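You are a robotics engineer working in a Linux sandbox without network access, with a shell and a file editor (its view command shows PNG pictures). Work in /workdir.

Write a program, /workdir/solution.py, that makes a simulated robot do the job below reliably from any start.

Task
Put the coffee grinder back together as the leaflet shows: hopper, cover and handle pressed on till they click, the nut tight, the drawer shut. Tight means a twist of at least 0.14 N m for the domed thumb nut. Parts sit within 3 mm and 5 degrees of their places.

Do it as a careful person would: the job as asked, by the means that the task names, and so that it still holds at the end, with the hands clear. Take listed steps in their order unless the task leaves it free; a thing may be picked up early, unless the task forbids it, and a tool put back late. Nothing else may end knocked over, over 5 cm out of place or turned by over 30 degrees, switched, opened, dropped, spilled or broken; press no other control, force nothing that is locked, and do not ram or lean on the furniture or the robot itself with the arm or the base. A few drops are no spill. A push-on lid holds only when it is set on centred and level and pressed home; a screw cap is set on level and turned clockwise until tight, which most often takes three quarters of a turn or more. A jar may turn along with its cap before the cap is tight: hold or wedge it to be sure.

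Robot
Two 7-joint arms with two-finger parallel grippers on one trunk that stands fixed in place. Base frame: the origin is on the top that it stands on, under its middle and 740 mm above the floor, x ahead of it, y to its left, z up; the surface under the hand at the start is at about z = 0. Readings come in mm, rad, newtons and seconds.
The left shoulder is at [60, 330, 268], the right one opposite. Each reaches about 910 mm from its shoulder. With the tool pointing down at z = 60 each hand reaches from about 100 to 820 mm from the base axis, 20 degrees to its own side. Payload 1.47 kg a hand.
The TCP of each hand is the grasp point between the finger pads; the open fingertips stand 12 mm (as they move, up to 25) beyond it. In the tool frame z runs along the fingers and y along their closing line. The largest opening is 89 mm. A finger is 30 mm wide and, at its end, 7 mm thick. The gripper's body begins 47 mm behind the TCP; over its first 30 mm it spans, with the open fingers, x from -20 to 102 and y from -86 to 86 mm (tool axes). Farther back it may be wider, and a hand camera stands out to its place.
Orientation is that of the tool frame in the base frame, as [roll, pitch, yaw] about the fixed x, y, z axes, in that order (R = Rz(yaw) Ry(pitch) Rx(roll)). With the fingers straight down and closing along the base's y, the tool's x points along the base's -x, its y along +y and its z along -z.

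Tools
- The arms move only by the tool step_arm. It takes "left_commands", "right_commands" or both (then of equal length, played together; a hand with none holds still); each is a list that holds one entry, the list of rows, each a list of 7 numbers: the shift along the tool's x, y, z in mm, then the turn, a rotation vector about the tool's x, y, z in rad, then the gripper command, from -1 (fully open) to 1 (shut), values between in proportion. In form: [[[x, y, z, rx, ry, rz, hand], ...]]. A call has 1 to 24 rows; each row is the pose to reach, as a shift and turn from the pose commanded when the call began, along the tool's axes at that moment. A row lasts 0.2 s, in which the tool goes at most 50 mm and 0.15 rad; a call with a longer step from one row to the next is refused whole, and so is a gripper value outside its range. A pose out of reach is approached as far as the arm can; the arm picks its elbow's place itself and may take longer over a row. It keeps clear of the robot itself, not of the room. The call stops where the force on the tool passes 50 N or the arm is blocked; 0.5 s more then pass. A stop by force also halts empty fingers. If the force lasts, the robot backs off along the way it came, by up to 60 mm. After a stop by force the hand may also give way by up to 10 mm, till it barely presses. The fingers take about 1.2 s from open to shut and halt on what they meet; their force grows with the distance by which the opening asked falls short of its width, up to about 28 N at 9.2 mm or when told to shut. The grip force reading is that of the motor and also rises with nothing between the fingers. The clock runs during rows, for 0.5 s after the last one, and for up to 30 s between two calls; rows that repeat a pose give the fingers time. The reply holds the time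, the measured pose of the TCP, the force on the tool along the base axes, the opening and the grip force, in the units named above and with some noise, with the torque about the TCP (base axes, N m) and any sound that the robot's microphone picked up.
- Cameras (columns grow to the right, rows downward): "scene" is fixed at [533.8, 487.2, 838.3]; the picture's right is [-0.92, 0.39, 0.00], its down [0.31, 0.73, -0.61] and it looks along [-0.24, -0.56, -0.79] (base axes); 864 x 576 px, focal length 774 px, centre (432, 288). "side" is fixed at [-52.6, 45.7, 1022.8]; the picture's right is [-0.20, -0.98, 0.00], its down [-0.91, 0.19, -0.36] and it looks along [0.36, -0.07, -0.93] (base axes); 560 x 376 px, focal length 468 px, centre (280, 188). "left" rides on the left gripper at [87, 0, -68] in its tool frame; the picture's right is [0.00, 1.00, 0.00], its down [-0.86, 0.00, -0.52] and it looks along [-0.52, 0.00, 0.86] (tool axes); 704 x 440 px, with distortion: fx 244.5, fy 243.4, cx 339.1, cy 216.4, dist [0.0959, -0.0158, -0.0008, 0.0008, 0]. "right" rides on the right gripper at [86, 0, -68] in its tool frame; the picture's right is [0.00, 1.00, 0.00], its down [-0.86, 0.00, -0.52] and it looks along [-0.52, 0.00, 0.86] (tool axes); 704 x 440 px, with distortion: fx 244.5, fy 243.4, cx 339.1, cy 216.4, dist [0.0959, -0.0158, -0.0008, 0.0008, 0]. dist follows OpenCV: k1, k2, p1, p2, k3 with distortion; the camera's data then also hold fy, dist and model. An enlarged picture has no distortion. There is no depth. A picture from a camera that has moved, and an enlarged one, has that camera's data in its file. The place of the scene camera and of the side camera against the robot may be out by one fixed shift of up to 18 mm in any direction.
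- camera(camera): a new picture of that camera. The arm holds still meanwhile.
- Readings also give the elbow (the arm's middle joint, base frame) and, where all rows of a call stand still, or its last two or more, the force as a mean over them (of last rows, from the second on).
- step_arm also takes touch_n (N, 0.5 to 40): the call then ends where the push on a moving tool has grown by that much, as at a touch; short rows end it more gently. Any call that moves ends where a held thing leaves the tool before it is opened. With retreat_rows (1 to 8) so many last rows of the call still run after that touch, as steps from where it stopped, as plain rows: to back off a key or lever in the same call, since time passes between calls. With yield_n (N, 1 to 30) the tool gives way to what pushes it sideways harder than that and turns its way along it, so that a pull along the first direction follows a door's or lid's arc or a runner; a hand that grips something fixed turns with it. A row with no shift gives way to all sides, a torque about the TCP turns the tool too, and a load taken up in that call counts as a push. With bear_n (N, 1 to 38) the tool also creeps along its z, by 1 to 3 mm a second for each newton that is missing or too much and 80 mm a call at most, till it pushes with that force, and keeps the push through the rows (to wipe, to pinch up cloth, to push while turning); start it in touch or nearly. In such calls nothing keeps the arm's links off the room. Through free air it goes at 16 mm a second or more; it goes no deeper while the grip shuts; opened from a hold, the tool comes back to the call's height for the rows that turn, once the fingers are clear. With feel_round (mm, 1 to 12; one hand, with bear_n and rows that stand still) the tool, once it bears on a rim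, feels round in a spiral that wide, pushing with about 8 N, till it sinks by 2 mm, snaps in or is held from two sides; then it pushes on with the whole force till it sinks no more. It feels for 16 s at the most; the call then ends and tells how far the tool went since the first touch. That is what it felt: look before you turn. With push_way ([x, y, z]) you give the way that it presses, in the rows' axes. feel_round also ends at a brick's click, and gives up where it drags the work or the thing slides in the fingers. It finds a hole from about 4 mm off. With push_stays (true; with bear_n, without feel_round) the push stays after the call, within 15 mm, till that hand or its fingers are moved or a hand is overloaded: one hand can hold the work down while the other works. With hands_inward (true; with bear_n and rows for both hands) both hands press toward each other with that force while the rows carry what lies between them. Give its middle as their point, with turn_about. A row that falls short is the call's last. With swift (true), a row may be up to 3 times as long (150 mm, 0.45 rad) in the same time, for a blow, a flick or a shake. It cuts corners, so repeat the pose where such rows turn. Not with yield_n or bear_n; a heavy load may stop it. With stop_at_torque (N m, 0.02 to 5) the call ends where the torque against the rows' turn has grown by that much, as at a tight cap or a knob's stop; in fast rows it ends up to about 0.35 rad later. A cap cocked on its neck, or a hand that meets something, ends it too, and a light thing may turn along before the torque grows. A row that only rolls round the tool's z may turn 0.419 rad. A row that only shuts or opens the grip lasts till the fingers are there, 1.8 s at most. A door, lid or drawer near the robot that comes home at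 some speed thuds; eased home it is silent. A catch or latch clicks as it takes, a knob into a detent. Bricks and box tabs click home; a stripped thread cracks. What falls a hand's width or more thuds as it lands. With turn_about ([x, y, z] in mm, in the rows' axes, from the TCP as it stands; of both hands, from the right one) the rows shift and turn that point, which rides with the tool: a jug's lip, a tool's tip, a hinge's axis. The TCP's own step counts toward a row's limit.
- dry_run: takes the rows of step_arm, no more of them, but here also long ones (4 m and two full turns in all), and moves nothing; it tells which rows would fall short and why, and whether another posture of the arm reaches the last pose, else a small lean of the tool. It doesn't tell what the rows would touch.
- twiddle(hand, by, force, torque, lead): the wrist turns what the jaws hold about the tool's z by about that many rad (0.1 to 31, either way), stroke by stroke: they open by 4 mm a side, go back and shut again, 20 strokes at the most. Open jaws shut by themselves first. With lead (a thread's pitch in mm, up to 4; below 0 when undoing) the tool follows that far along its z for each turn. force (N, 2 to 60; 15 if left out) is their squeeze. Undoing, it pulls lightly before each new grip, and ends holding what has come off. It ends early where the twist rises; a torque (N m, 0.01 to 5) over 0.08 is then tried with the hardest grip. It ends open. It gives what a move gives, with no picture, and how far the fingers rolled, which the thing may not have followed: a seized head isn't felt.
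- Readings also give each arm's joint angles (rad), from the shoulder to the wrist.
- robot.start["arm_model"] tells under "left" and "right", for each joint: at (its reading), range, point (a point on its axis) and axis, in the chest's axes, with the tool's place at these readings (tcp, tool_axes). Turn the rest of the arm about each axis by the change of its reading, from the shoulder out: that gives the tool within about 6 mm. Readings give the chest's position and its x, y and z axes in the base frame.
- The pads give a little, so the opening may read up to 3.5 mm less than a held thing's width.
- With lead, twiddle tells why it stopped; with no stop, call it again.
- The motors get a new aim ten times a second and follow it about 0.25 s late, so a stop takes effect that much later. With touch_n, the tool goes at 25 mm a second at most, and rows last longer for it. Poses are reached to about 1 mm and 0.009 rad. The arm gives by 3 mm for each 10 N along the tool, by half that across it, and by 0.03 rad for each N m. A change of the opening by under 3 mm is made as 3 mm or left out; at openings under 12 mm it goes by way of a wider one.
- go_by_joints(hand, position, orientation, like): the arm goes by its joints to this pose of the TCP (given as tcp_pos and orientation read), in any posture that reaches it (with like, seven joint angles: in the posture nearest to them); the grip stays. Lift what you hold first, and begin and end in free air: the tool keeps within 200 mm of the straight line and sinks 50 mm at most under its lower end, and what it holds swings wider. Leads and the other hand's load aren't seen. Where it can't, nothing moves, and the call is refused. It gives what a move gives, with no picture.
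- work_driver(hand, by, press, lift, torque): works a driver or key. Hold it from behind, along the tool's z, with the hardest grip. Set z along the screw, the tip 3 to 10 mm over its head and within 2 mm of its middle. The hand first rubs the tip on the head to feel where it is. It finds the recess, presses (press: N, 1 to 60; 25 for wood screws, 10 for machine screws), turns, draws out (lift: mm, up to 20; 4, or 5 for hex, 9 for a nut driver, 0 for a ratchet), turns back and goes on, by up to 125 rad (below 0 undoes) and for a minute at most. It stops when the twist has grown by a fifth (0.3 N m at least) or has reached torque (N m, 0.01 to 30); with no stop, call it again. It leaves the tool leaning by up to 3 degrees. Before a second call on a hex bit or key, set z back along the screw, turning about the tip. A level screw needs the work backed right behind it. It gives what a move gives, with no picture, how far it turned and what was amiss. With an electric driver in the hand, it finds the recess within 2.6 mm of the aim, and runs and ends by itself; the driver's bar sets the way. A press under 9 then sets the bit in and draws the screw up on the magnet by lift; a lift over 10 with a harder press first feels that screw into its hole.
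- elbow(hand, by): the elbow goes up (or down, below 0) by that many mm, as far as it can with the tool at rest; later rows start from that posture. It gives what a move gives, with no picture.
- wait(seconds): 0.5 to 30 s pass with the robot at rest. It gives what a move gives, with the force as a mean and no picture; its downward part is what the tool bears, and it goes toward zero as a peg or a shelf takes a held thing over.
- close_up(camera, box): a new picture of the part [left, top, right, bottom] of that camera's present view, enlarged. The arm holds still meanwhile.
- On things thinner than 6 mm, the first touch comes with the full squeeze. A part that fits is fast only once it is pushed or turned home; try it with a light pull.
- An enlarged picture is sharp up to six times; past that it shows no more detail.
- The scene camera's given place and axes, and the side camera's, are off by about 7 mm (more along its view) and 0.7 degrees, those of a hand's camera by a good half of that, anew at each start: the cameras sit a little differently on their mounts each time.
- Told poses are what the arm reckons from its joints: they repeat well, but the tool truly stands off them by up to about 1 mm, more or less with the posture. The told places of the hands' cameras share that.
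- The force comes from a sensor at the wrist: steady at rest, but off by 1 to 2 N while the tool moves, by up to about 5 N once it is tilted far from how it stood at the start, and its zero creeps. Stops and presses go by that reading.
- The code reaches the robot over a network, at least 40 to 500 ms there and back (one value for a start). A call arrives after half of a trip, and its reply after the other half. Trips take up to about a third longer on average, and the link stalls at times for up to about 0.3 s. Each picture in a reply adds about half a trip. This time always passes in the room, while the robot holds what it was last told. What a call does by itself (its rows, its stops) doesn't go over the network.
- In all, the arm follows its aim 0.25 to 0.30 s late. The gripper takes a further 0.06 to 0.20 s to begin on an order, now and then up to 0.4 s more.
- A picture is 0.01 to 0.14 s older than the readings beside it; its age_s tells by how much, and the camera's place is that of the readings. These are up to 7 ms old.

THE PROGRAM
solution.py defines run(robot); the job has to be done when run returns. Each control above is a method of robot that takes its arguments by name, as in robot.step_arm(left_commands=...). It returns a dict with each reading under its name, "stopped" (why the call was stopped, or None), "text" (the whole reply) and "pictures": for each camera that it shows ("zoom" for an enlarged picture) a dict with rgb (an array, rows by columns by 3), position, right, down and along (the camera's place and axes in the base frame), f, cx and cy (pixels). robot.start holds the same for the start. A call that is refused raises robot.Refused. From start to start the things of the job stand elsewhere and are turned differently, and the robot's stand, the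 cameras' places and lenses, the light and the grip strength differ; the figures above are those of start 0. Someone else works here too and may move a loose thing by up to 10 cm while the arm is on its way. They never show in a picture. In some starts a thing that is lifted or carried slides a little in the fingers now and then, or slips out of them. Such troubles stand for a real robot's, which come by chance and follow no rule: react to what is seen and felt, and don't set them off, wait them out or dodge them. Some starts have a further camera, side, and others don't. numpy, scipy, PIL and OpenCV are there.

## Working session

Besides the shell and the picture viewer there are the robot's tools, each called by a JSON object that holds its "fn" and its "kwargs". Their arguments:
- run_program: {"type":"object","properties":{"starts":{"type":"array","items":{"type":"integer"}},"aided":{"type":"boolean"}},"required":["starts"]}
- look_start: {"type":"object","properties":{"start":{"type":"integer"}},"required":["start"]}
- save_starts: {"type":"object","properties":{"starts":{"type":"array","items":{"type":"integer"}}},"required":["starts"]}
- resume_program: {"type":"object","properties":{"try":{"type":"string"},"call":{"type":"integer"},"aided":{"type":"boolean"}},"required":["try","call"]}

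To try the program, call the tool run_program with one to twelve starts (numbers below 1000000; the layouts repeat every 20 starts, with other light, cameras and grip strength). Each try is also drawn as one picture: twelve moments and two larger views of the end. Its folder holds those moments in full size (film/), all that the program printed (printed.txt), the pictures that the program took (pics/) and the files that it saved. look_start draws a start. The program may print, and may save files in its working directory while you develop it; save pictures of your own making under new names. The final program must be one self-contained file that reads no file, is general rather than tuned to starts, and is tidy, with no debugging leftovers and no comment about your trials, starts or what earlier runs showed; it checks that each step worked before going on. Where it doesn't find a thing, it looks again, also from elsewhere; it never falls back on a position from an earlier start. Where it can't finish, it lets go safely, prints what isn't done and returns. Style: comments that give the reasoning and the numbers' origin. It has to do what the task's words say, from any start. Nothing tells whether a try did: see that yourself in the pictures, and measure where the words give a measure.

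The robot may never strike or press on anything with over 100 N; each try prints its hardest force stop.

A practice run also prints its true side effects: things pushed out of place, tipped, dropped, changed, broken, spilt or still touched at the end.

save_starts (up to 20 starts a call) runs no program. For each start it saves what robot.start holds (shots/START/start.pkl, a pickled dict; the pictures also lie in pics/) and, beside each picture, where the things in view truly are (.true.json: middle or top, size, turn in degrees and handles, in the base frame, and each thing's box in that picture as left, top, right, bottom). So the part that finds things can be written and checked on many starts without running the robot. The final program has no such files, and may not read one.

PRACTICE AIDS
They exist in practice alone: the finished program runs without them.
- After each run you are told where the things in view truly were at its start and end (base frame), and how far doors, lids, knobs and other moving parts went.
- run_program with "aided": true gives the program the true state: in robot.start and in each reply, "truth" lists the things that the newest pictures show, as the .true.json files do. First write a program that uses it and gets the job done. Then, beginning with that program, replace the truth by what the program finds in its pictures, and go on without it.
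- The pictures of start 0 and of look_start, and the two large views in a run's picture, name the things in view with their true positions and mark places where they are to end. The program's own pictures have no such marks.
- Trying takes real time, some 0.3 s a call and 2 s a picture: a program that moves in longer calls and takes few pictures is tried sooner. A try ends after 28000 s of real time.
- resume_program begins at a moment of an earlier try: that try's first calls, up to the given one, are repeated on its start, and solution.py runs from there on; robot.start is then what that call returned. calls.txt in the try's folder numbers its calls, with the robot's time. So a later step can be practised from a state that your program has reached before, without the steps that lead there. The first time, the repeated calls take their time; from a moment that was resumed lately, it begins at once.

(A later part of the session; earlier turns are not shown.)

```bash
cd /workdir; ls dev runs | head -120; wc -l dev/p[1-7]*.py dev/dtail.py; cat dev/b.sh; cat dev/mockall.sh
```

```text
dev:
005_start15.pkl
006_start12.pkl
b.sh
b34.pkl
base.py
cal0.py
dtail.py
dv.py
e1.py
e10.py
e11.py
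e12.py
e13.py
e14.py
e15.py
e16.py
e17.py
e18.py
e19.py
e2.py
e3.py
e4.py
e5.py
e6.py
e7.py
e8.py
e9.py
ecommon.py
m13.pkl
meas.py
mk.sh
mock.py
mockall.sh
mocklib.py
mont.py
old
p1_geometry.py
p2_parts.py
p3_vision.py
p4_motion.py
p4b_search.py
p5_parts.py
p6_handling.py
p7_job.py
sh.sh
t1.py
t10.py
t11.py
t12.py
t13.py
t14.py
t15.py
t16.py
t17.py
t18.py
t19.py
t2.py
t20.py
t21.py
t22.py
t23.py
t3.py
t4.py
t5.py
t6.py
t7.py
t8.py
t9.py
t_pinch.py

runs:
002_start4
003_start0
004_start4
005_start15
006_start12
006_start16
007_start13
008_start6
009_start6
010_start6
011_start6
012_start6
013_start6
014_start6
015_start6
016_start6
017_start6
018_start6
019_start6
020_start6
021_start6
022_start6
023_start6
024_start6
025_start6
026_start6
027_start6
028_start7
028_start9
029_start6
030_start6
031_start6
032_start2
033_start6
034_start0
035_start0
036_start0
037_start0
038_start1
038_start2
039_start1
040_start21
040_start27
040_start29
040_start30
040_start31
040_start36
041_start27
   240 dev/p1_geometry.py
    70 dev/p2_parts.py
   200 dev/p3_vision.py
   473 dev/p4_motion.py
   124 dev/p4b_search.py
   114 dev/p5_parts.py
   402 dev/p6_handling.py
   469 dev/p7_job.py
    96 dev/dtail.py
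  2188 total
#!/bin/bash
# b.sh [resume-checkpoint|-] [last step]
cd /workdir; r=${1:--}; [ "$r" = - ] && r=None || r="'$r'"
(cat dev/p[1-7]*.py dev/dtail.py; echo "RESUME=$r; LAST=${2:-99}") > solution.py; python3 -m pyflakes solution.py 2>/dev/null; python3 -c "exec(open('solution.py').read())"
#!/bin/bash
cd /workdir; export OMP_NUM_THREADS=1 OPENBLAS_NUM_THREADS=1
echo "$@" | tr ' ' '\n' | xargs -P2 -I{} sh -c 'python3 dev/mock.py {} > mock/{}.txt 2>&1'
for n in "$@"; do grep -v " ok cpu\|^   pick" mock/$n.txt | cut -c1-220; done
```

```bash
cd /workdir; cat dev/dtail.py; cat dev/p7_job.py
```

```text
# ---- dev only
import pickle, time, os, sys, traceback
np.set_printoptions(suppress=True,precision=2,linewidth=200)
def desc(T): return f"{T[:3,3].round(1)} y{math.degrees(yaw_of(T)):.1f} t{math.degrees(tilt_of(T)):.1f}"
BYNAME={n:p.shape for n,p in PARTS.items()}; BYNAME.update(fixtures=FIXTURES,housing=HOUSING,runway=Job.RUNWAY)
NAME={id(s):n for n,s in BYNAME.items()}
TRUE={'grounds drawer':'drawer','burr ring':'ring','burr spindle':'spindle','knurled collar':'collar','fibre washer':'washer','grinder crank':'crank','bean hopper':'hopper','hopper cover':'cover','domed thumb nut':'nut','crank handle':'handle','grinder housing':'housing'}
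def packed(v): return dict(scale=v.scale,jpg=cv2.imencode('.jpg',v.rgb,[1,97])[1],focal=v.focal,centre=v.centre,tool=v.tool,gap=2*(v.fingers[0].lo[1]+2),told=v.mount.told,true=v.mount.true)
def draw(view,items,w=520,gamma=0.75):
    im=np.ascontiguousarray(view.rgb[:,:,::-1]); im=(255*(im/255.)**gamma).astype(np.uint8)
    k=w/im.shape[1]; im=cv2.resize(im,None,fx=k,fy=k,interpolation=cv2.INTER_AREA)
    for n,(shape,T) in enumerate(items):
        P,_=shape.edges(apply(inv(T),view.camera[:3,3])); P=apply(T,P); P=P[view.shows(P)]
        for u in (view.project(P)+0.5)*k-0.5: cv2.circle(im,(int(u[0]*8),int(u[1]*8)),7,[(0,255,0),(255,0,255),(255,255,0)][n%3],-1,cv2.LINE_AA,3)
    return im
G=dict(n=0,t=0,truth={},t0=time.time(),job=None,views=[],show=0)
def log(*a): print(f"[{G['n']} {G['t']:.0f}s]",*a,flush=True)
class Proxy:
    def __init__(s,robot,start): s._r=robot; s.start=start; s.Refused=robot.Refused
    def __getattr__(s,k):
        f=getattr(s._r,k)
        def g(**kw):
            try: r=f(**kw)
            except s.Refused as e: log('REFUSED',k,str(e)[:200]); raise
            G['n']+=1; G['t']=r.get('time',G['t'])
            for t in r.get('truth') or []:
                if t['name'] in TRUE: G['truth'][TRUE[t['name']]]=(G['n'],t)
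            if r.get('heard'): log('HEARD',r['heard'])
            if r.get('stopped') and 'as much as was asked' not in r['stopped']: log('STOP',k,r['stopped'][:160])
            if k=='twiddle': log('twiddle',r.get('fingers rolled'),r.get('strokes'),r['left_tcp_pos'],r['left_ft_force'],r['left_torque'],r['left_finger_gap'],r['left_joint angles'][6],'R',r['right_ft_force'],'')
            if k=='twiddle': peek(s)
            return r
        return g
def peek(robot):
    if 'truth' in robot.start or G['truth']:
        robot.camera(camera='scene'); log('  peek',' | '.join(n+' '+tr(n)[5:] for n in('housing','hopper','cover','spindle','crank','nut','handle')))
def tr(name):
    if name in G['truth'] and G['truth'][name][0]>G['n']-12:
        t=G['truth'][name][1]; return f"TRUE {t['centre']} y{t.get('yaw')} t{t.get('tilt',0)}"
    return ''
_fit=fit
def fit(shape,T,views,freedom,reach,others=(),finest=3.0):
    M=_fit(shape,T,views,freedom,reach,others,finest); T2,s=M.pose,M.support; who=sys._getframe(1).f_code.co_name
    if who=='fit_freely': who=sys._getframe(2).f_code.co_name
    if who not in('matches','<genexpr>'):
        n=NAME[id(shape)]; d=apply(T2,shape.middle)-apply(T,shape.middle)
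        log(' fit',who,n,f'{s:.2f} e{M.evidence:.0f}',apply(T2,shape.middle).round(1),f'y{math.degrees(yaw_of(T2)):.1f} t{math.degrees(tilt_of(T2)):.1f}','moved',d.round(1),f'{math.degrees(norm(rotvec(inv(T)@T2))):.1f}deg',tr(n))
        if views and (who!='calibrate' or reach==14) and who!='levelled':
            G['show']+=1; cv2.imwrite(f"show_{G['n']:04d}_{G['show']:03d}_{n}.jpg",np.hstack([draw(v,[(shape,T2)]) for v in views[:3]]))
            pickle.dump(dict(views=[packed(v) for v in views],name=n,T=T,T2=T2,freedom=freedom,reach=reach,others=[(NAME[id(s)],P) for s,P in others],bench=G['job'].room.bench),open(f"show_{G['n']:04d}_{G['show']:03d}_{n}.pkl",'wb'))
    return M
def hook(cls,name,before=None,after=None):
    f=getattr(cls,name)
    def g(self,*a,**k):
        if before: before(self,*a,**k)
        r=f(self,*a,**k)
        if after: after(self,r,*a,**k)
        return r
    setattr(cls,name,g)
hook(Handling,'matches',after=lambda s,r,sv,n,th: log(' matches',n,th,' '.join(f'({m.support:.2f} e{m.evidence:.0f} {apply(m.pose,PARTS[n].shape.middle).round()} t{math.degrees(tilt_of(m.pose)):.0f})' for m in r[:3])))
hook(Handling,'survey',after=lambda s,r,c: pickle.dump(dict(views=[packed(v) for v in r.views],centres=c,others={n:P for n,(_,P) in s.things.items()},bench=s.room.bench),open(f"survey_{G['n']:04d}.pkl",'wb')))
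hook(Handling,'pick',before=lambda s,n,g: log('pick',n,f'lean {g.lean:.2f} cost {g.cost:.1f} gap {g.gap:.0f} w {g.width}',g.pose[:3,3]),after=lambda s,r,n,g: log(' gap',s.hand.gap))
hook(Handling,'put_down',before=lambda s,g: log('put_down',desc(g)))
hook(Handling,'check_load',after=lambda s,r: log(' load',desc(s.held[1].pose@s.hand.load[1]),s.hand.gap,tr(s.held[0])))
hook(Handling,'feed',after=lambda s,r,a,b,*x,**k: log(' fed',s.held[0],((s.hand.T@s.hand.load[1])[:3,3]-b[:3,3]).round(1)))
hook(Hand,'random_route',after=lambda s,r,*a: log(' random route',s.side,r and len(r)))
hook(Hand,'resting_force',after=lambda s,r: log('  force',s.T[:3,3].round(1),r))
hook(Hand,'line',after=lambda s,r,*a,**k: k.get('rest')==2 and log('  push',s.T[:3,3].round(1),s.force))
hook(Job,'calibrate',after=lambda s,r: log('mount',desc(inv(s.hand.mount.told)@s.hand.mount.true)))
hook(Job,'see_spindle',after=lambda s,r: log('spindle tip',s.spindle_tip()-s.on_axis(205.3),desc(s.pose('spindle')),tr('spindle')))
hook(Job,'free_crank',after=lambda s,r: peek(s.robot))
hook(Job,'press',after=lambda s,r,*a,**k: peek(s.robot))
hook(Job,'pinch_handle',after=lambda s,r,*a: peek(s.robot))
hook(Hand,'set_gap',after=lambda s,r,g,give_way=None: give_way and log('  pinch',g,s.gap,s.T[:3,3].round(1),s.T[:3,1],s.force,s.robot.wait(seconds=0.5)['left_grip_force']))
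def save(job,tag):
    job.robot.wait(seconds=0.5); h=job.hand
    pickle.dump(dict(start=job.robot.start,call=G['n'],things={n:(NAME[id(s)],T) for n,(s,T) in job.things.items()},bench=job.room.bench,true=h.mount.true,asked=(h.asked_gap,job.helper.asked_gap),
        extra={k:v for k,v in job.__dict__.items() if k in('last_seen','handle_clicked','built_in')},clicks=job.room.clicks),open(f'ck_{tag}.pkl','wb'))
    log('CHECKPOINT',tag,f"real {time.time()-G['t0']:.0f} cpu {time.process_time():.0f}")
def restore(robot,path):
    d=pickle.load(open('/workdir/runs/'+path,'rb')); G['n']=d['call']
    job=Job(Proxy(robot,d['start'])); h=job.hand; h.read(robot.start); job.helper.read(robot.start)
    job.things.update({n:(BYNAME[s],T) for n,(s,T) in d['things'].items()}); job.room.bench=d['bench']
    h.mount.true=d['true']; h.asked_gap,job.helper.asked_gap=d['asked']; job.__dict__.update(d['extra']); job.room.clicks=d.get('clicks',len(d['extra'].get('clicked',())))
    return job
def run(robot):
    job=G['job']=restore(robot,RESUME) if RESUME else Job(Proxy(robot,robot.start))
    first=int(RESUME.split('ck_')[1][:-4])+1 if RESUME else 0
    for i,(name,step) in enumerate(job.steps()):
        if first<=i<=LAST:
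            log('=====',name)
            if not job.attempt(step): log('NOT DONE',name); return
            save(job,i)
    log('FINISHED')


# ============================================================================
# The job, in the leaflet's order
# ============================================================================

class Job(Handling):
    # The space that the drawer and the fingers round it pass through, from the housing.
    RUNWAY = Shape([Box((-195, -64), (-66, 66), (0, 50))], step=6)

    def __init__(self, robot):
        super().__init__(robot)
        self.holding_crank = False
        self.handle_clicked = False
        self.knocks = 0

    def home(self, name):
        return self.pose("housing") @ PARTS[name].home

    def in_place(self, name):
        """Hopper, cover and nut stand a little proud till they are pressed or turned home, and the
        loose crank sags. What is threaded on the spindle shares its play."""
        off = inv(self.home(name)) @ self.pose(name)
        proud = {"hopper": 1.5, "cover": 1.5, "nut": 5.5, "handle": 6}.get(name, 0)
        return (norm(off[:2, 3]) < (8 if name == "handle" else 3.5) and -2 < off[2, 3] < 2 + proud
                and tilt_of(off) < (0.14 if PARTS[name].shape.radius < 25 or name == "crank" else 0.06))

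    # ---- Getting ready

    def find_housing(self):
        for centre in np.array([(380, -70), (380, 110), (300, -190)]):
            views = self.hand.look_round(np.r_[centre, 50], 220, 430, 3, steep=0.76)
            survey = Survey(views, centre - 200, centre + 200)
            stances = [(turn(yaw * Z)[:3, :3], np.full(len(survey.xy), BOARD_TOP)) for yaw in (-0.1, 0, 0.1)]
            for _, T in survey.candidates(HOUSING, stances, [], 2):
                match = fit(HOUSING, T, views, freedom_of([5 * X, 5 * Y, 4 * Z], [0.03 * Z]), 14, finest=7)
                if match.support > 0.6 * SURE:
                    self.set_bench(match.pose)
                    self.note("spindle", self.room.bench @ shift(55, -125, 0) @ CRANK_WAY)
                    return
        raise Trouble("the housing can't be found")

    def set_bench(self, T):
        T[2, 3] = BOARD_TOP
        self.room.bench = shift(T[:3, 3])
        self.things.update(housing=(HOUSING, T), fixtures=(FIXTURES, self.room.bench))

    def calibrate(self):
        """Views of the housing from all sides show its pose and how the camera sits on its mount."""
        T = self.pose("housing")
        views = self.hand.look_round(apply(T, HOUSING.middle), 90, 240, 6, steep=0.5)
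        for reach in (14, 6, 3):
            k = reach / 14
            freedom = freedom_of([3 * k * X, 3 * k * Y, 0.15 * Z], [0.02 * k * Z], (4 * k + 0.5, 0.01 * k + 0.002))
            match = fit(HOUSING, T, views, freedom, reach, self.room.others("housing", "fixtures"))
            T = match.pose
        if match.support < SURE:
            self.hand.mount.true = self.hand.mount.told
            raise Trouble("the housing is not seen clearly")
        return T

    def get_ready(self):
        """The right hand first rises out of the view, unless it is beyond the side wall anyway."""
        if self.helper.T[1, 3] > -480 and self.helper.T[2, 3] < 500:
            self.helper.line(shift(280, -280, 560) @ DOWN, 40)
        self.find_housing()
        self.helper.park()
        self.set_bench(self.calibrate())
        self.note("spindle", self.room.bench @ shift(55, -125, 0) @ CRANK_WAY)
        self.take_stock([name for name in PARTS if name != "spindle"])

    def see_housing(self):
        """It has 1.5 mm of play between its battens, and the board may slide. What is built in goes along."""
        T = self.pose("housing")
        views = self.hand.look_round(apply(T, 70 * Z), 85, 220, 3, steep=0.5)
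        match = fit(HOUSING, T, views, freedom_of([3 * X, 3 * Y, 0.4 * Z], [0.015 * Z]), 9, self.room.others("housing"))
        if match.support > SURE:
            self.set_bench(match.pose)
            for name in self.built_in & set(self.things):
                self.note(name, match.pose @ inv(T) @ self.pose(name))

    def see_spindle(self):
        """It leans about its foot till the cover holds it, and its square may have turned."""
        self.see_housing()
        others = self.room.others("spindle")
        start = self.pose("housing") @ shift(0, 0, 53) @ turn(yaw_of(self.pose("spindle")) * Z)
        views = self.hand.look_round(apply(start, 130 * Z), 35, 170, 3, steep=0.5)
        leans = np.array([np.r_[np.cross(w, SPINDLE.middle), w, np.zeros(6)] for w in (X, Y)]).T
        rest = freedom_of([0.3 * X, 0.3 * Y, 0.7 * Z], [0.15 * Z])
        lean, reach = (0.007, 4) if "cover" in self.built_in else (0.035, 12)
        T = fit(SPINDLE, start, views, np.hstack([lean * leans, rest]), reach, others).pose
        best = max((fit(SPINDLE, T @ turn(yaw * Z), views, np.hstack([0.005 * leans, rest]), 2, others)
                    for yaw in np.arange(-3, 3) * math.pi / 12), key=lambda match: match.support)
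        if best.support < 0.75 * SURE:
            raise Trouble("the spindle is not seen")
        self.note("spindle", best.pose)

    # ---- The right hand brings over what the left one can't get at

    def move_aside(self, name, goal_for=None):
        try:
            super().move_aside(name, goal_for)
        except NoRoom:
            if self.held:
                raise
            self.work_with("right")
            self.calibrate()
            self.locate(name)
            super().move_aside(name)
            self.work_with("left")
            self.locate(name)

    def work_with(self, side):
        if self.hand.side != side:
            self.hand, self.helper = self.helper, self.hand
            self.helper.park()

    # ---- The drawer

    def fit_drawer(self):
        self.keep_free = [(self.RUNWAY, self.room.bench)]
        self.locate("drawer")
        if not self.drawer_entered():
            self.clear_runway()
            self.enter_drawer()
            self.locate("drawer")
            if not self.drawer_entered():
                raise Trouble("the drawer is not in its opening")
        self.shut_drawer()
        self.keep_free = []

    def drawer_entered(self):
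        off = inv(self.home("drawer")) @ self.pose("drawer")
        return off[0, 3] > -80 and norm(off[1:3, 3]) < 8 and norm(rotvec(off)) < 0.15

    def clear_runway(self):
        def in_the_way(name):
            points = apply(inv(self.room.bench) @ self.pose(name), PARTS[name].shape.cloud)
            return self.RUNWAY.distance(points[points[:, 2] > 5]).min(initial=1) < 0

        for name in sorted(PARTS, key=lambda name: -PARTS[name].shape.cloud[:, 2].max()):
            if name != "drawer" and name in self.things and in_the_way(name):
                self.locate(name)
                if in_the_way(name):
                    self.move_aside(name)

    def enter_drawer(self):
        """The opening has only about 1 mm of play in height, so the drawer's far end first feels for
        the sill that juts out 10 mm under it. The fingers leave room to push it 37 mm in."""
        hand, obstacles = self.hand, self.hand.obstacles("drawer")
        start, end = (self.home("drawer") @ shift(x, 0, -1) for x in (-97.5, -56))

        def goal_for(grip):
            strain = sum(self.strain_along(T @ grip.pose, grip, (0, HOVER), obstacles) for T in (start, end))
            return end if grip.lean < 0.65 and strain < math.inf else None

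        self.fetch("drawer", goal_for)
        hand.travel(shift(-10, 0, 25) @ start @ inv(hand.load[1]))
        self.check_load()
        tool = start @ inv(hand.load[1])
        hand.settle(shift(-10, 0, 8) @ tool, 5)
        zero = hand.resting_force()
        if hand.line(shift(8 * Z) @ tool, 2, touch=3):
            raise Trouble("something stands before the housing")
        hand.line(shift(-6 * Z) @ tool, 0.7, touch=1.5)
        # The arm gives by 0.3 mm a newton, and the drawer's far end by as much again.
        lift = 0.6 * max((hand.resting_force() - zero)[2], 0) + 0.3 + (hand.T - tool)[2, 3]
        if abs(lift) > 4.5:
            raise Trouble("the drawer does not find its sill")
        self.feed(shift(lift * Z) @ start, shift(-3, 0, lift) @ end, zero, 0.8, seat=6, touch=4)
        self.release(built_in=True)

    def shut_drawer(self):
        """The fingers' corners push on the front panel, on both sides of its knob."""
        hand, housing = self.hand, self.pose("housing")

        def tool(x):
            return housing @ shift(x - 58, 0, 28) @ DOWN @ turn(-0.25 * Y) @ shift(15, 0, -tip_z(30))

        out = (inv(self.home("drawer")) @ self.pose("drawer"))[0, 3]
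        self.go_over(tool(out - 10), 30)
        if hand.line(tool(out - 10), 5, touch=6):
            raise Trouble("the fingers met something before the drawer")
        for force in (5, 9):
            hand.line(tool(-7), 4, touch=force)
            hand.line(tool(5), 1.2, touch=force)
            if (inv(tool(0)) @ hand.T)[0, 3] < 1:
                break
        hand.line(shift(-14 * X) @ hand.T, 7)
        self.note("drawer", self.home("drawer"))
        self.rise()
        self.see_housing()
        self.locate("drawer")
        if norm((inv(self.home("drawer")) @ self.pose("drawer"))[:2, 3]) > 2:
            raise Trouble("the drawer is not shut")

    # ---- The parts that go in from above

    def lower_in(self, name, top, seat, play, yaws=YAWS, yaw_cost=0.0, most_lean=0.65, short=1.8):
        """Sets a part in. It begins just over the point top, and its underside ends at the pose seat."""
        hand, obstacles = self.hand, self.hand.obstacles(name)
        rise = top[2] - seat[2, 3]

        def goal_for(grip):
            if grip.lean < most_lean:
                costs = [yaw_cost * abs(yaw) + self.strain_along(seat @ turn(yaw * Z) @ grip.pose, grip,
                                                                 (0, rise + 22, rise / 2), obstacles) for yaw in yaws]
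                if min(costs) < math.inf:
                    return seat @ turn(yaws[np.argmin(costs)] * Z)
            return None

        end = self.fetch(name, goal_for)
        start = shift(top + 4 * Z - end[:3, 3]) @ end
        hand.travel(shift(18 * Z) @ start @ inv(hand.load[1]))
        self.check_load()
        self.feed(start, end, hand.resting_force(), play, short)
        return end

    def confirm(self, name):
        self.release(built_in=True)
        self.locate(name)
        if not self.in_place(name):
            raise Trouble(f"the {name} does not sit in its place")

    def still_loose(self, name):
        self.locate(name)
        return not self.in_place(name)

    def on_axis(self, height):
        return apply(self.pose("housing"), height * Z)

    def on_spindle(self, height):
        """The level pose on the leaning spindle at this height over the housing's foot."""
        T = self.pose("spindle")
        return shift(*apply(T, (height - 53) * Z)[:2], self.on_axis(height)[2]) @ turn(yaw_of(T) * Z)

    def spindle_tip(self):
        return self.on_spindle(53 + SPINDLE_TIP)[:3, 3]

    def fit_ring(self):
        if self.still_loose("ring"):
            self.lower_in("ring", self.on_axis(95), self.home("ring"), 1.5)
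            self.confirm("ring")

    def fit_spindle(self):
        """It keeps the turn that it has in its holder, which suits the crank's direction."""
        if self.still_loose("spindle"):
            self.lower_in("spindle", self.on_axis(105), self.home("spindle"), 1.2, yaw_cost=3, most_lean=1.05)
            self.confirm("spindle")

    def fit_hopper(self):
        if self.still_loose("hopper"):
            self.room.clicks = 0
            self.lower_in("hopper", self.on_axis(53 + SPINDLE_TIP), self.home("hopper") @ shift(0, 0, 1.3), 1.5,
                          most_lean=0.85)
            self.confirm("hopper")
        # It clicks only under a centred push, and the spindle stands in its middle: so the hand lies
        # level, with a finger on each side of the rim.
        rim = self.home("hopper") @ shift(0, 0, 44.4)
        self.press("hopper", 82, [rim @ turn(yaw * Z) @ DOWN @ turn((math.pi / 2 - 0.025) * Y)
                                  @ shift(15, 0, 6 - tip_z(82)) for yaw in YAWS], 2.5, clicks=1)

    def fit_cover(self):
        """It is threaded on the spindle wherever that leans, and brings it upright on the way down."""
        if self.still_loose("cover"):
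            self.see_spindle()
            self.lower_in("cover", self.spindle_tip(), self.home("cover") @ shift(0, 0, 1.2), 0.9)
            self.confirm("cover")
        self.see_spindle()
        knob = self.on_spindle(131 + 1.2 + 37)
        self.press("cover", 14, [knob @ turn(yaw * Z) @ DOWN @ shift(0, 0, -tip_z(14)) for yaw in YAWS],
                   1.5, clicks=2)

    def thread_on(self, name):
        if self.still_loose(name):
            self.see_spindle()
            self.lower_in(name, self.spindle_tip(), self.on_spindle(PARTS[name].home[2, 3]), 0.9)
            self.confirm(name)

    def fit_crank(self):
        """It goes on as the square stands, and is then turned, with the spindle, to its direction."""
        if self.still_loose("crank"):
            self.see_spindle()
            seat = self.on_spindle(PARTS["crank"].home[2, 3])
            off = wrap(4 * yaw_of(inv(seat) @ self.home("crank"))) / 4
            seat = shift(seat[:3, 3]) @ turn((yaw_of(self.home("crank")) - off) * Z)
            self.lower_in("crank", self.spindle_tip(), seat, 0.7, yaws=[0])
            tool = shift(0.8 * Z) @ self.hand.T
            self.hand.play([about(seat[:3, 3], share * off * Z) @ tool for share in np.linspace(0, 1, 12)])
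            self.confirm("crank")

    def press(self, name, gap, tools, step, clicks):
        """Pushes straight down from the best of these touching poses till so many fits have clicked. The
        hand gives way sideways, and stays under 38 N: the task puts push fits at up to about 35."""
        if self.room.clicks >= clicks:
            return
        hand, obstacles = self.hand, self.hand.obstacles(name)
        tool = easiest(tools, lambda T: sum(hand.strain(shift(h * Z) @ T, gap, obstacles) for h in (-2, 15, HOVER, 75)))
        self.go_over(tool, gap, 75)
        if hand.line(shift(5 * Z) @ tool, 5, touch=5):
            raise Trouble(f"the fingers met something over the {name}")
        hand.settle(shift(5 * Z) @ tool)
        zero, moved = hand.resting_force(), np.zeros(3)
        hand.line(shift(-8 * Z) @ tool, 1.2, touch=3)
        push = hand.resting_force() - zero
        while self.room.clicks < clicks and push[2] < 37 and moved[2] > -25:
            move = np.r_[np.clip(push[:2] / 4, -0.6, 0.6), -min(step, max(0.6, (38 - push[2]) / 5))]
            hand.line(shift(move) @ hand.T, rest=2)
            moved, push = moved + move, hand.force - zero
        hand.line(shift(4 * Z - moved) @ hand.T, 6)
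        self.rise()
        self.locate(name)
        if self.room.clicks < clicks or not self.in_place(name):
            raise Trouble(f"the {name} has not clicked home")

    # ---- The nut and the handle

    def fit_nut(self):
        if self.still_loose("nut"):
            self.see_spindle()
            self.lower_in("nut", self.spindle_tip(), self.on_spindle(199), 0.8)
            self.confirm("nut")
        self.hold_crank()
        self.tighten()
        self.free_crank()
        self.locate("nut")
        if (inv(self.home("nut")) @ self.pose("nut"))[2, 3] > 2:
            raise Trouble("the nut is not down on the crank")

    def hold_crank(self):
        """The spindle would turn along with the nut, so the right hand straddles the crank's end,
        loosely, so that the nut can draw the crank level. It leans far back to stay under the left
        hand's camera, and a little aside to keep its wrist off the wall."""
        helper, hub = self.helper, self.on_spindle(180.2)[:3, 3]
        self.locate("crank")
        self.hand.travel(shift(hub + (-40, 170, 110)) @ DOWN)
        straddle = (shift(75, 3, 2) @ turn((math.pi - 0.45) * Z) @ DOWN @ turn(-1.0 * Y) @ shift(0, 0, -tip_z(21)))
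        yaws = np.linspace(yaw_of(self.pose("crank")), yaw_of(self.home("crank")), 8)
        tools = [shift(hub) @ turn(yaw * Z) @ straddle for yaw in yaws]
        if helper.gap > 60:
            helper.set_gap(50)
        helper.travel(shift(HOVER * Z) @ tools[0])
        self.holding_crank = True
        if helper.line(tools[0], 4, touch=4):
            raise Trouble("the right hand met the crank")
        helper.settle(tools[0])
        helper.set_gap(21)
        helper.play(tools)
        self.note("crank", shift(hub) @ turn(yaws[-1] * Z))

    def free_crank(self):
        if self.holding_crank:
            self.helper.set_gap(50)
            self.helper.line(shift(HOVER * Z) @ self.helper.T, 12)
            self.holding_crank = False
            self.helper.park()

    def tighten(self):
        """Some six turns of 0.8 mm. The nut is tried at 0.2 N m, well over the 0.14 that are asked.
        The strokes begin with the camera on the side away from the right hand."""
        hand, nut = self.hand, self.on_spindle((inv(self.pose("housing")) @ self.pose("nut"))[2, 3])
        tool = shift(nut[:3, 3] + 2.5 * Z) @ turn(-math.pi / 2 * Z) @ DOWN @ shift(0, 0, -tip_z(21.6))
        tool = next((T for T in (tool @ turn(0.2 * i * Z) for i in range(8)) if hand.chain.solve(T) is not None), tool)
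        self.go_over(tool, 34)
        if hand.line(tool, 4, touch=5):
            raise Trouble("the fingers met the nut")
        twists = []
        while len(twists) < 8 and sum(twist > 0.16 for twist in twists) < 2:
            hand.settle(shift(*tool[:2, 3] - hand.T[:2, 3], 0) @ hand.T)
            why = hand.stopped(self.robot.twiddle(hand="left", by=31, force=15, torque=0.2, lead=0.8)) or ""
            slip = re.search(r"([0-9.]+) N m", why)
            twists.append(0.2 if "torque asked for" in why else float(slip[1]) if slip else 0)
        hand.set_gap(40)
        self.rise()
        if max(twists) < 0.16:
            raise Trouble("the nut does not get tight")

    def fit_handle(self):
        if self.still_loose("handle"):
            self.handle_clicked = False
            self.locate("crank")
            pin = self.pose("crank") @ shift(CRANK_PIN, 0, 7)
            self.lower_in("handle", apply(pin, 17 * Z), shift(pin[:3, 3]), 0.8, short=6)
            self.confirm("handle")
        if not self.handle_clicked:
            self.pinch_handle()

    def pinch_handle(self):
        """A push so far off the axis would lever the hopper off the housing. So the hand lies level,
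        comes in from the side, and pinches the handle and the crank's end together, 42 mm in all."""
        hand, obstacles = self.hand, self.hand.obstacles()
        middle = shift(*self.pose("handle")[:2, 3], self.home("crank")[2, 3] + 21.3)
        tools = [middle @ turn(yaw * Z) @ DOWN @ turn(math.pi / 2 * X) @ shift(0, 0, 13 - tip_z(42))
                 for yaw in np.arange(0.8, 2.2, 0.1)]
        ways = [(T, shift(48 * way) @ T) for T in tools if hand.strain(T, 62, obstacles) < math.inf
                for way in circle(16)]
        tool, beside = easiest(ways, lambda way: sum(hand.strain(between(*way, share), 62, obstacles, 1.5 + 8 * share)
                                                     for share in (0, 0.3, 0.6, 1)))
        hand.set_gap(62)
        hand.travel(beside)
        hand.settle(beside)
        try:
            if hand.line(tool, 5, touch=4):
                raise Trouble("the fingers met the crank")
            hand.settle(tool)
            for gap in (47, 41, 38, 0):
                before = self.room.clicks
                hand.set_gap(gap, give_way=2)
                if self.room.clicks > before:
                    self.handle_clicked = True
                    break
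        finally:
            hand.set_gap(62)
            hand.line(beside, 12)
        self.locate("handle")
        if not self.handle_clicked or not self.in_place("handle"):
            raise Trouble("the handle has not clicked home")

    # ---- The whole

    def finish(self):
        """Should the hopper or the cover have popped out since, a push on the cover's dome, with a
        finger on each side of the collar, seats both again."""
        dome = self.home("cover") @ shift(0, 0, 22.6)
        self.press("cover", 44, [dome @ turn(yaw * Z) @ DOWN @ shift(0, 0, -tip_z(44)) for yaw in YAWS], 1.5, clicks=3)
        self.hand.travel(shift(self.on_axis(380) + (-60, 200, 0)) @ DOWN)

    def attempt(self, step):
        """Tries a step till it works. A step begins by looking, so it goes on from how things are.
        After a knock all loose parts are looked for anew; the third knock ends the job."""
        lost_track = False
        for _ in range(6):
            try:
                if lost_track:
                    self.take_stock([name for name in PARTS if name not in self.built_in | {"spindle"}])
                step()
                return True
            except (Trouble, self.robot.Refused) as trouble:
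                print("Trying again:", trouble)
                lost_track = isinstance(trouble, Knock) and self.room.bench is not None
                self.knocks += isinstance(trouble, Knock)
            self.make_safe()
            if self.knocks > 2:
                break
        return False

    def make_safe(self):
        for action in (self.recover, self.recover, lambda: self.work_with("left"), self.free_crank):
            try:
                action()
            except (Trouble, self.robot.Refused) as trouble:
                print("While making safe:", trouble)

    def steps(self):
        return [("finding the grinder", self.get_ready), ("drawer", self.fit_drawer), ("burr ring", self.fit_ring),
                ("spindle", self.fit_spindle), ("hopper", self.fit_hopper), ("cover", self.fit_cover),
                ("collar", lambda: self.thread_on("collar")), ("washer", lambda: self.thread_on("washer")),
                ("crank", self.fit_crank), ("nut", self.fit_nut), ("handle", self.fit_handle),
                ("last check", self.finish)]


def run(robot):
    job = Job(robot)
    steps = job.steps()
    for i, (name, step) in enumerate(steps):
        if not job.attempt(step):
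            print("Not done:", ", ".join(name for name, _ in steps[i:]))
            return
        print("Done:", name)
```

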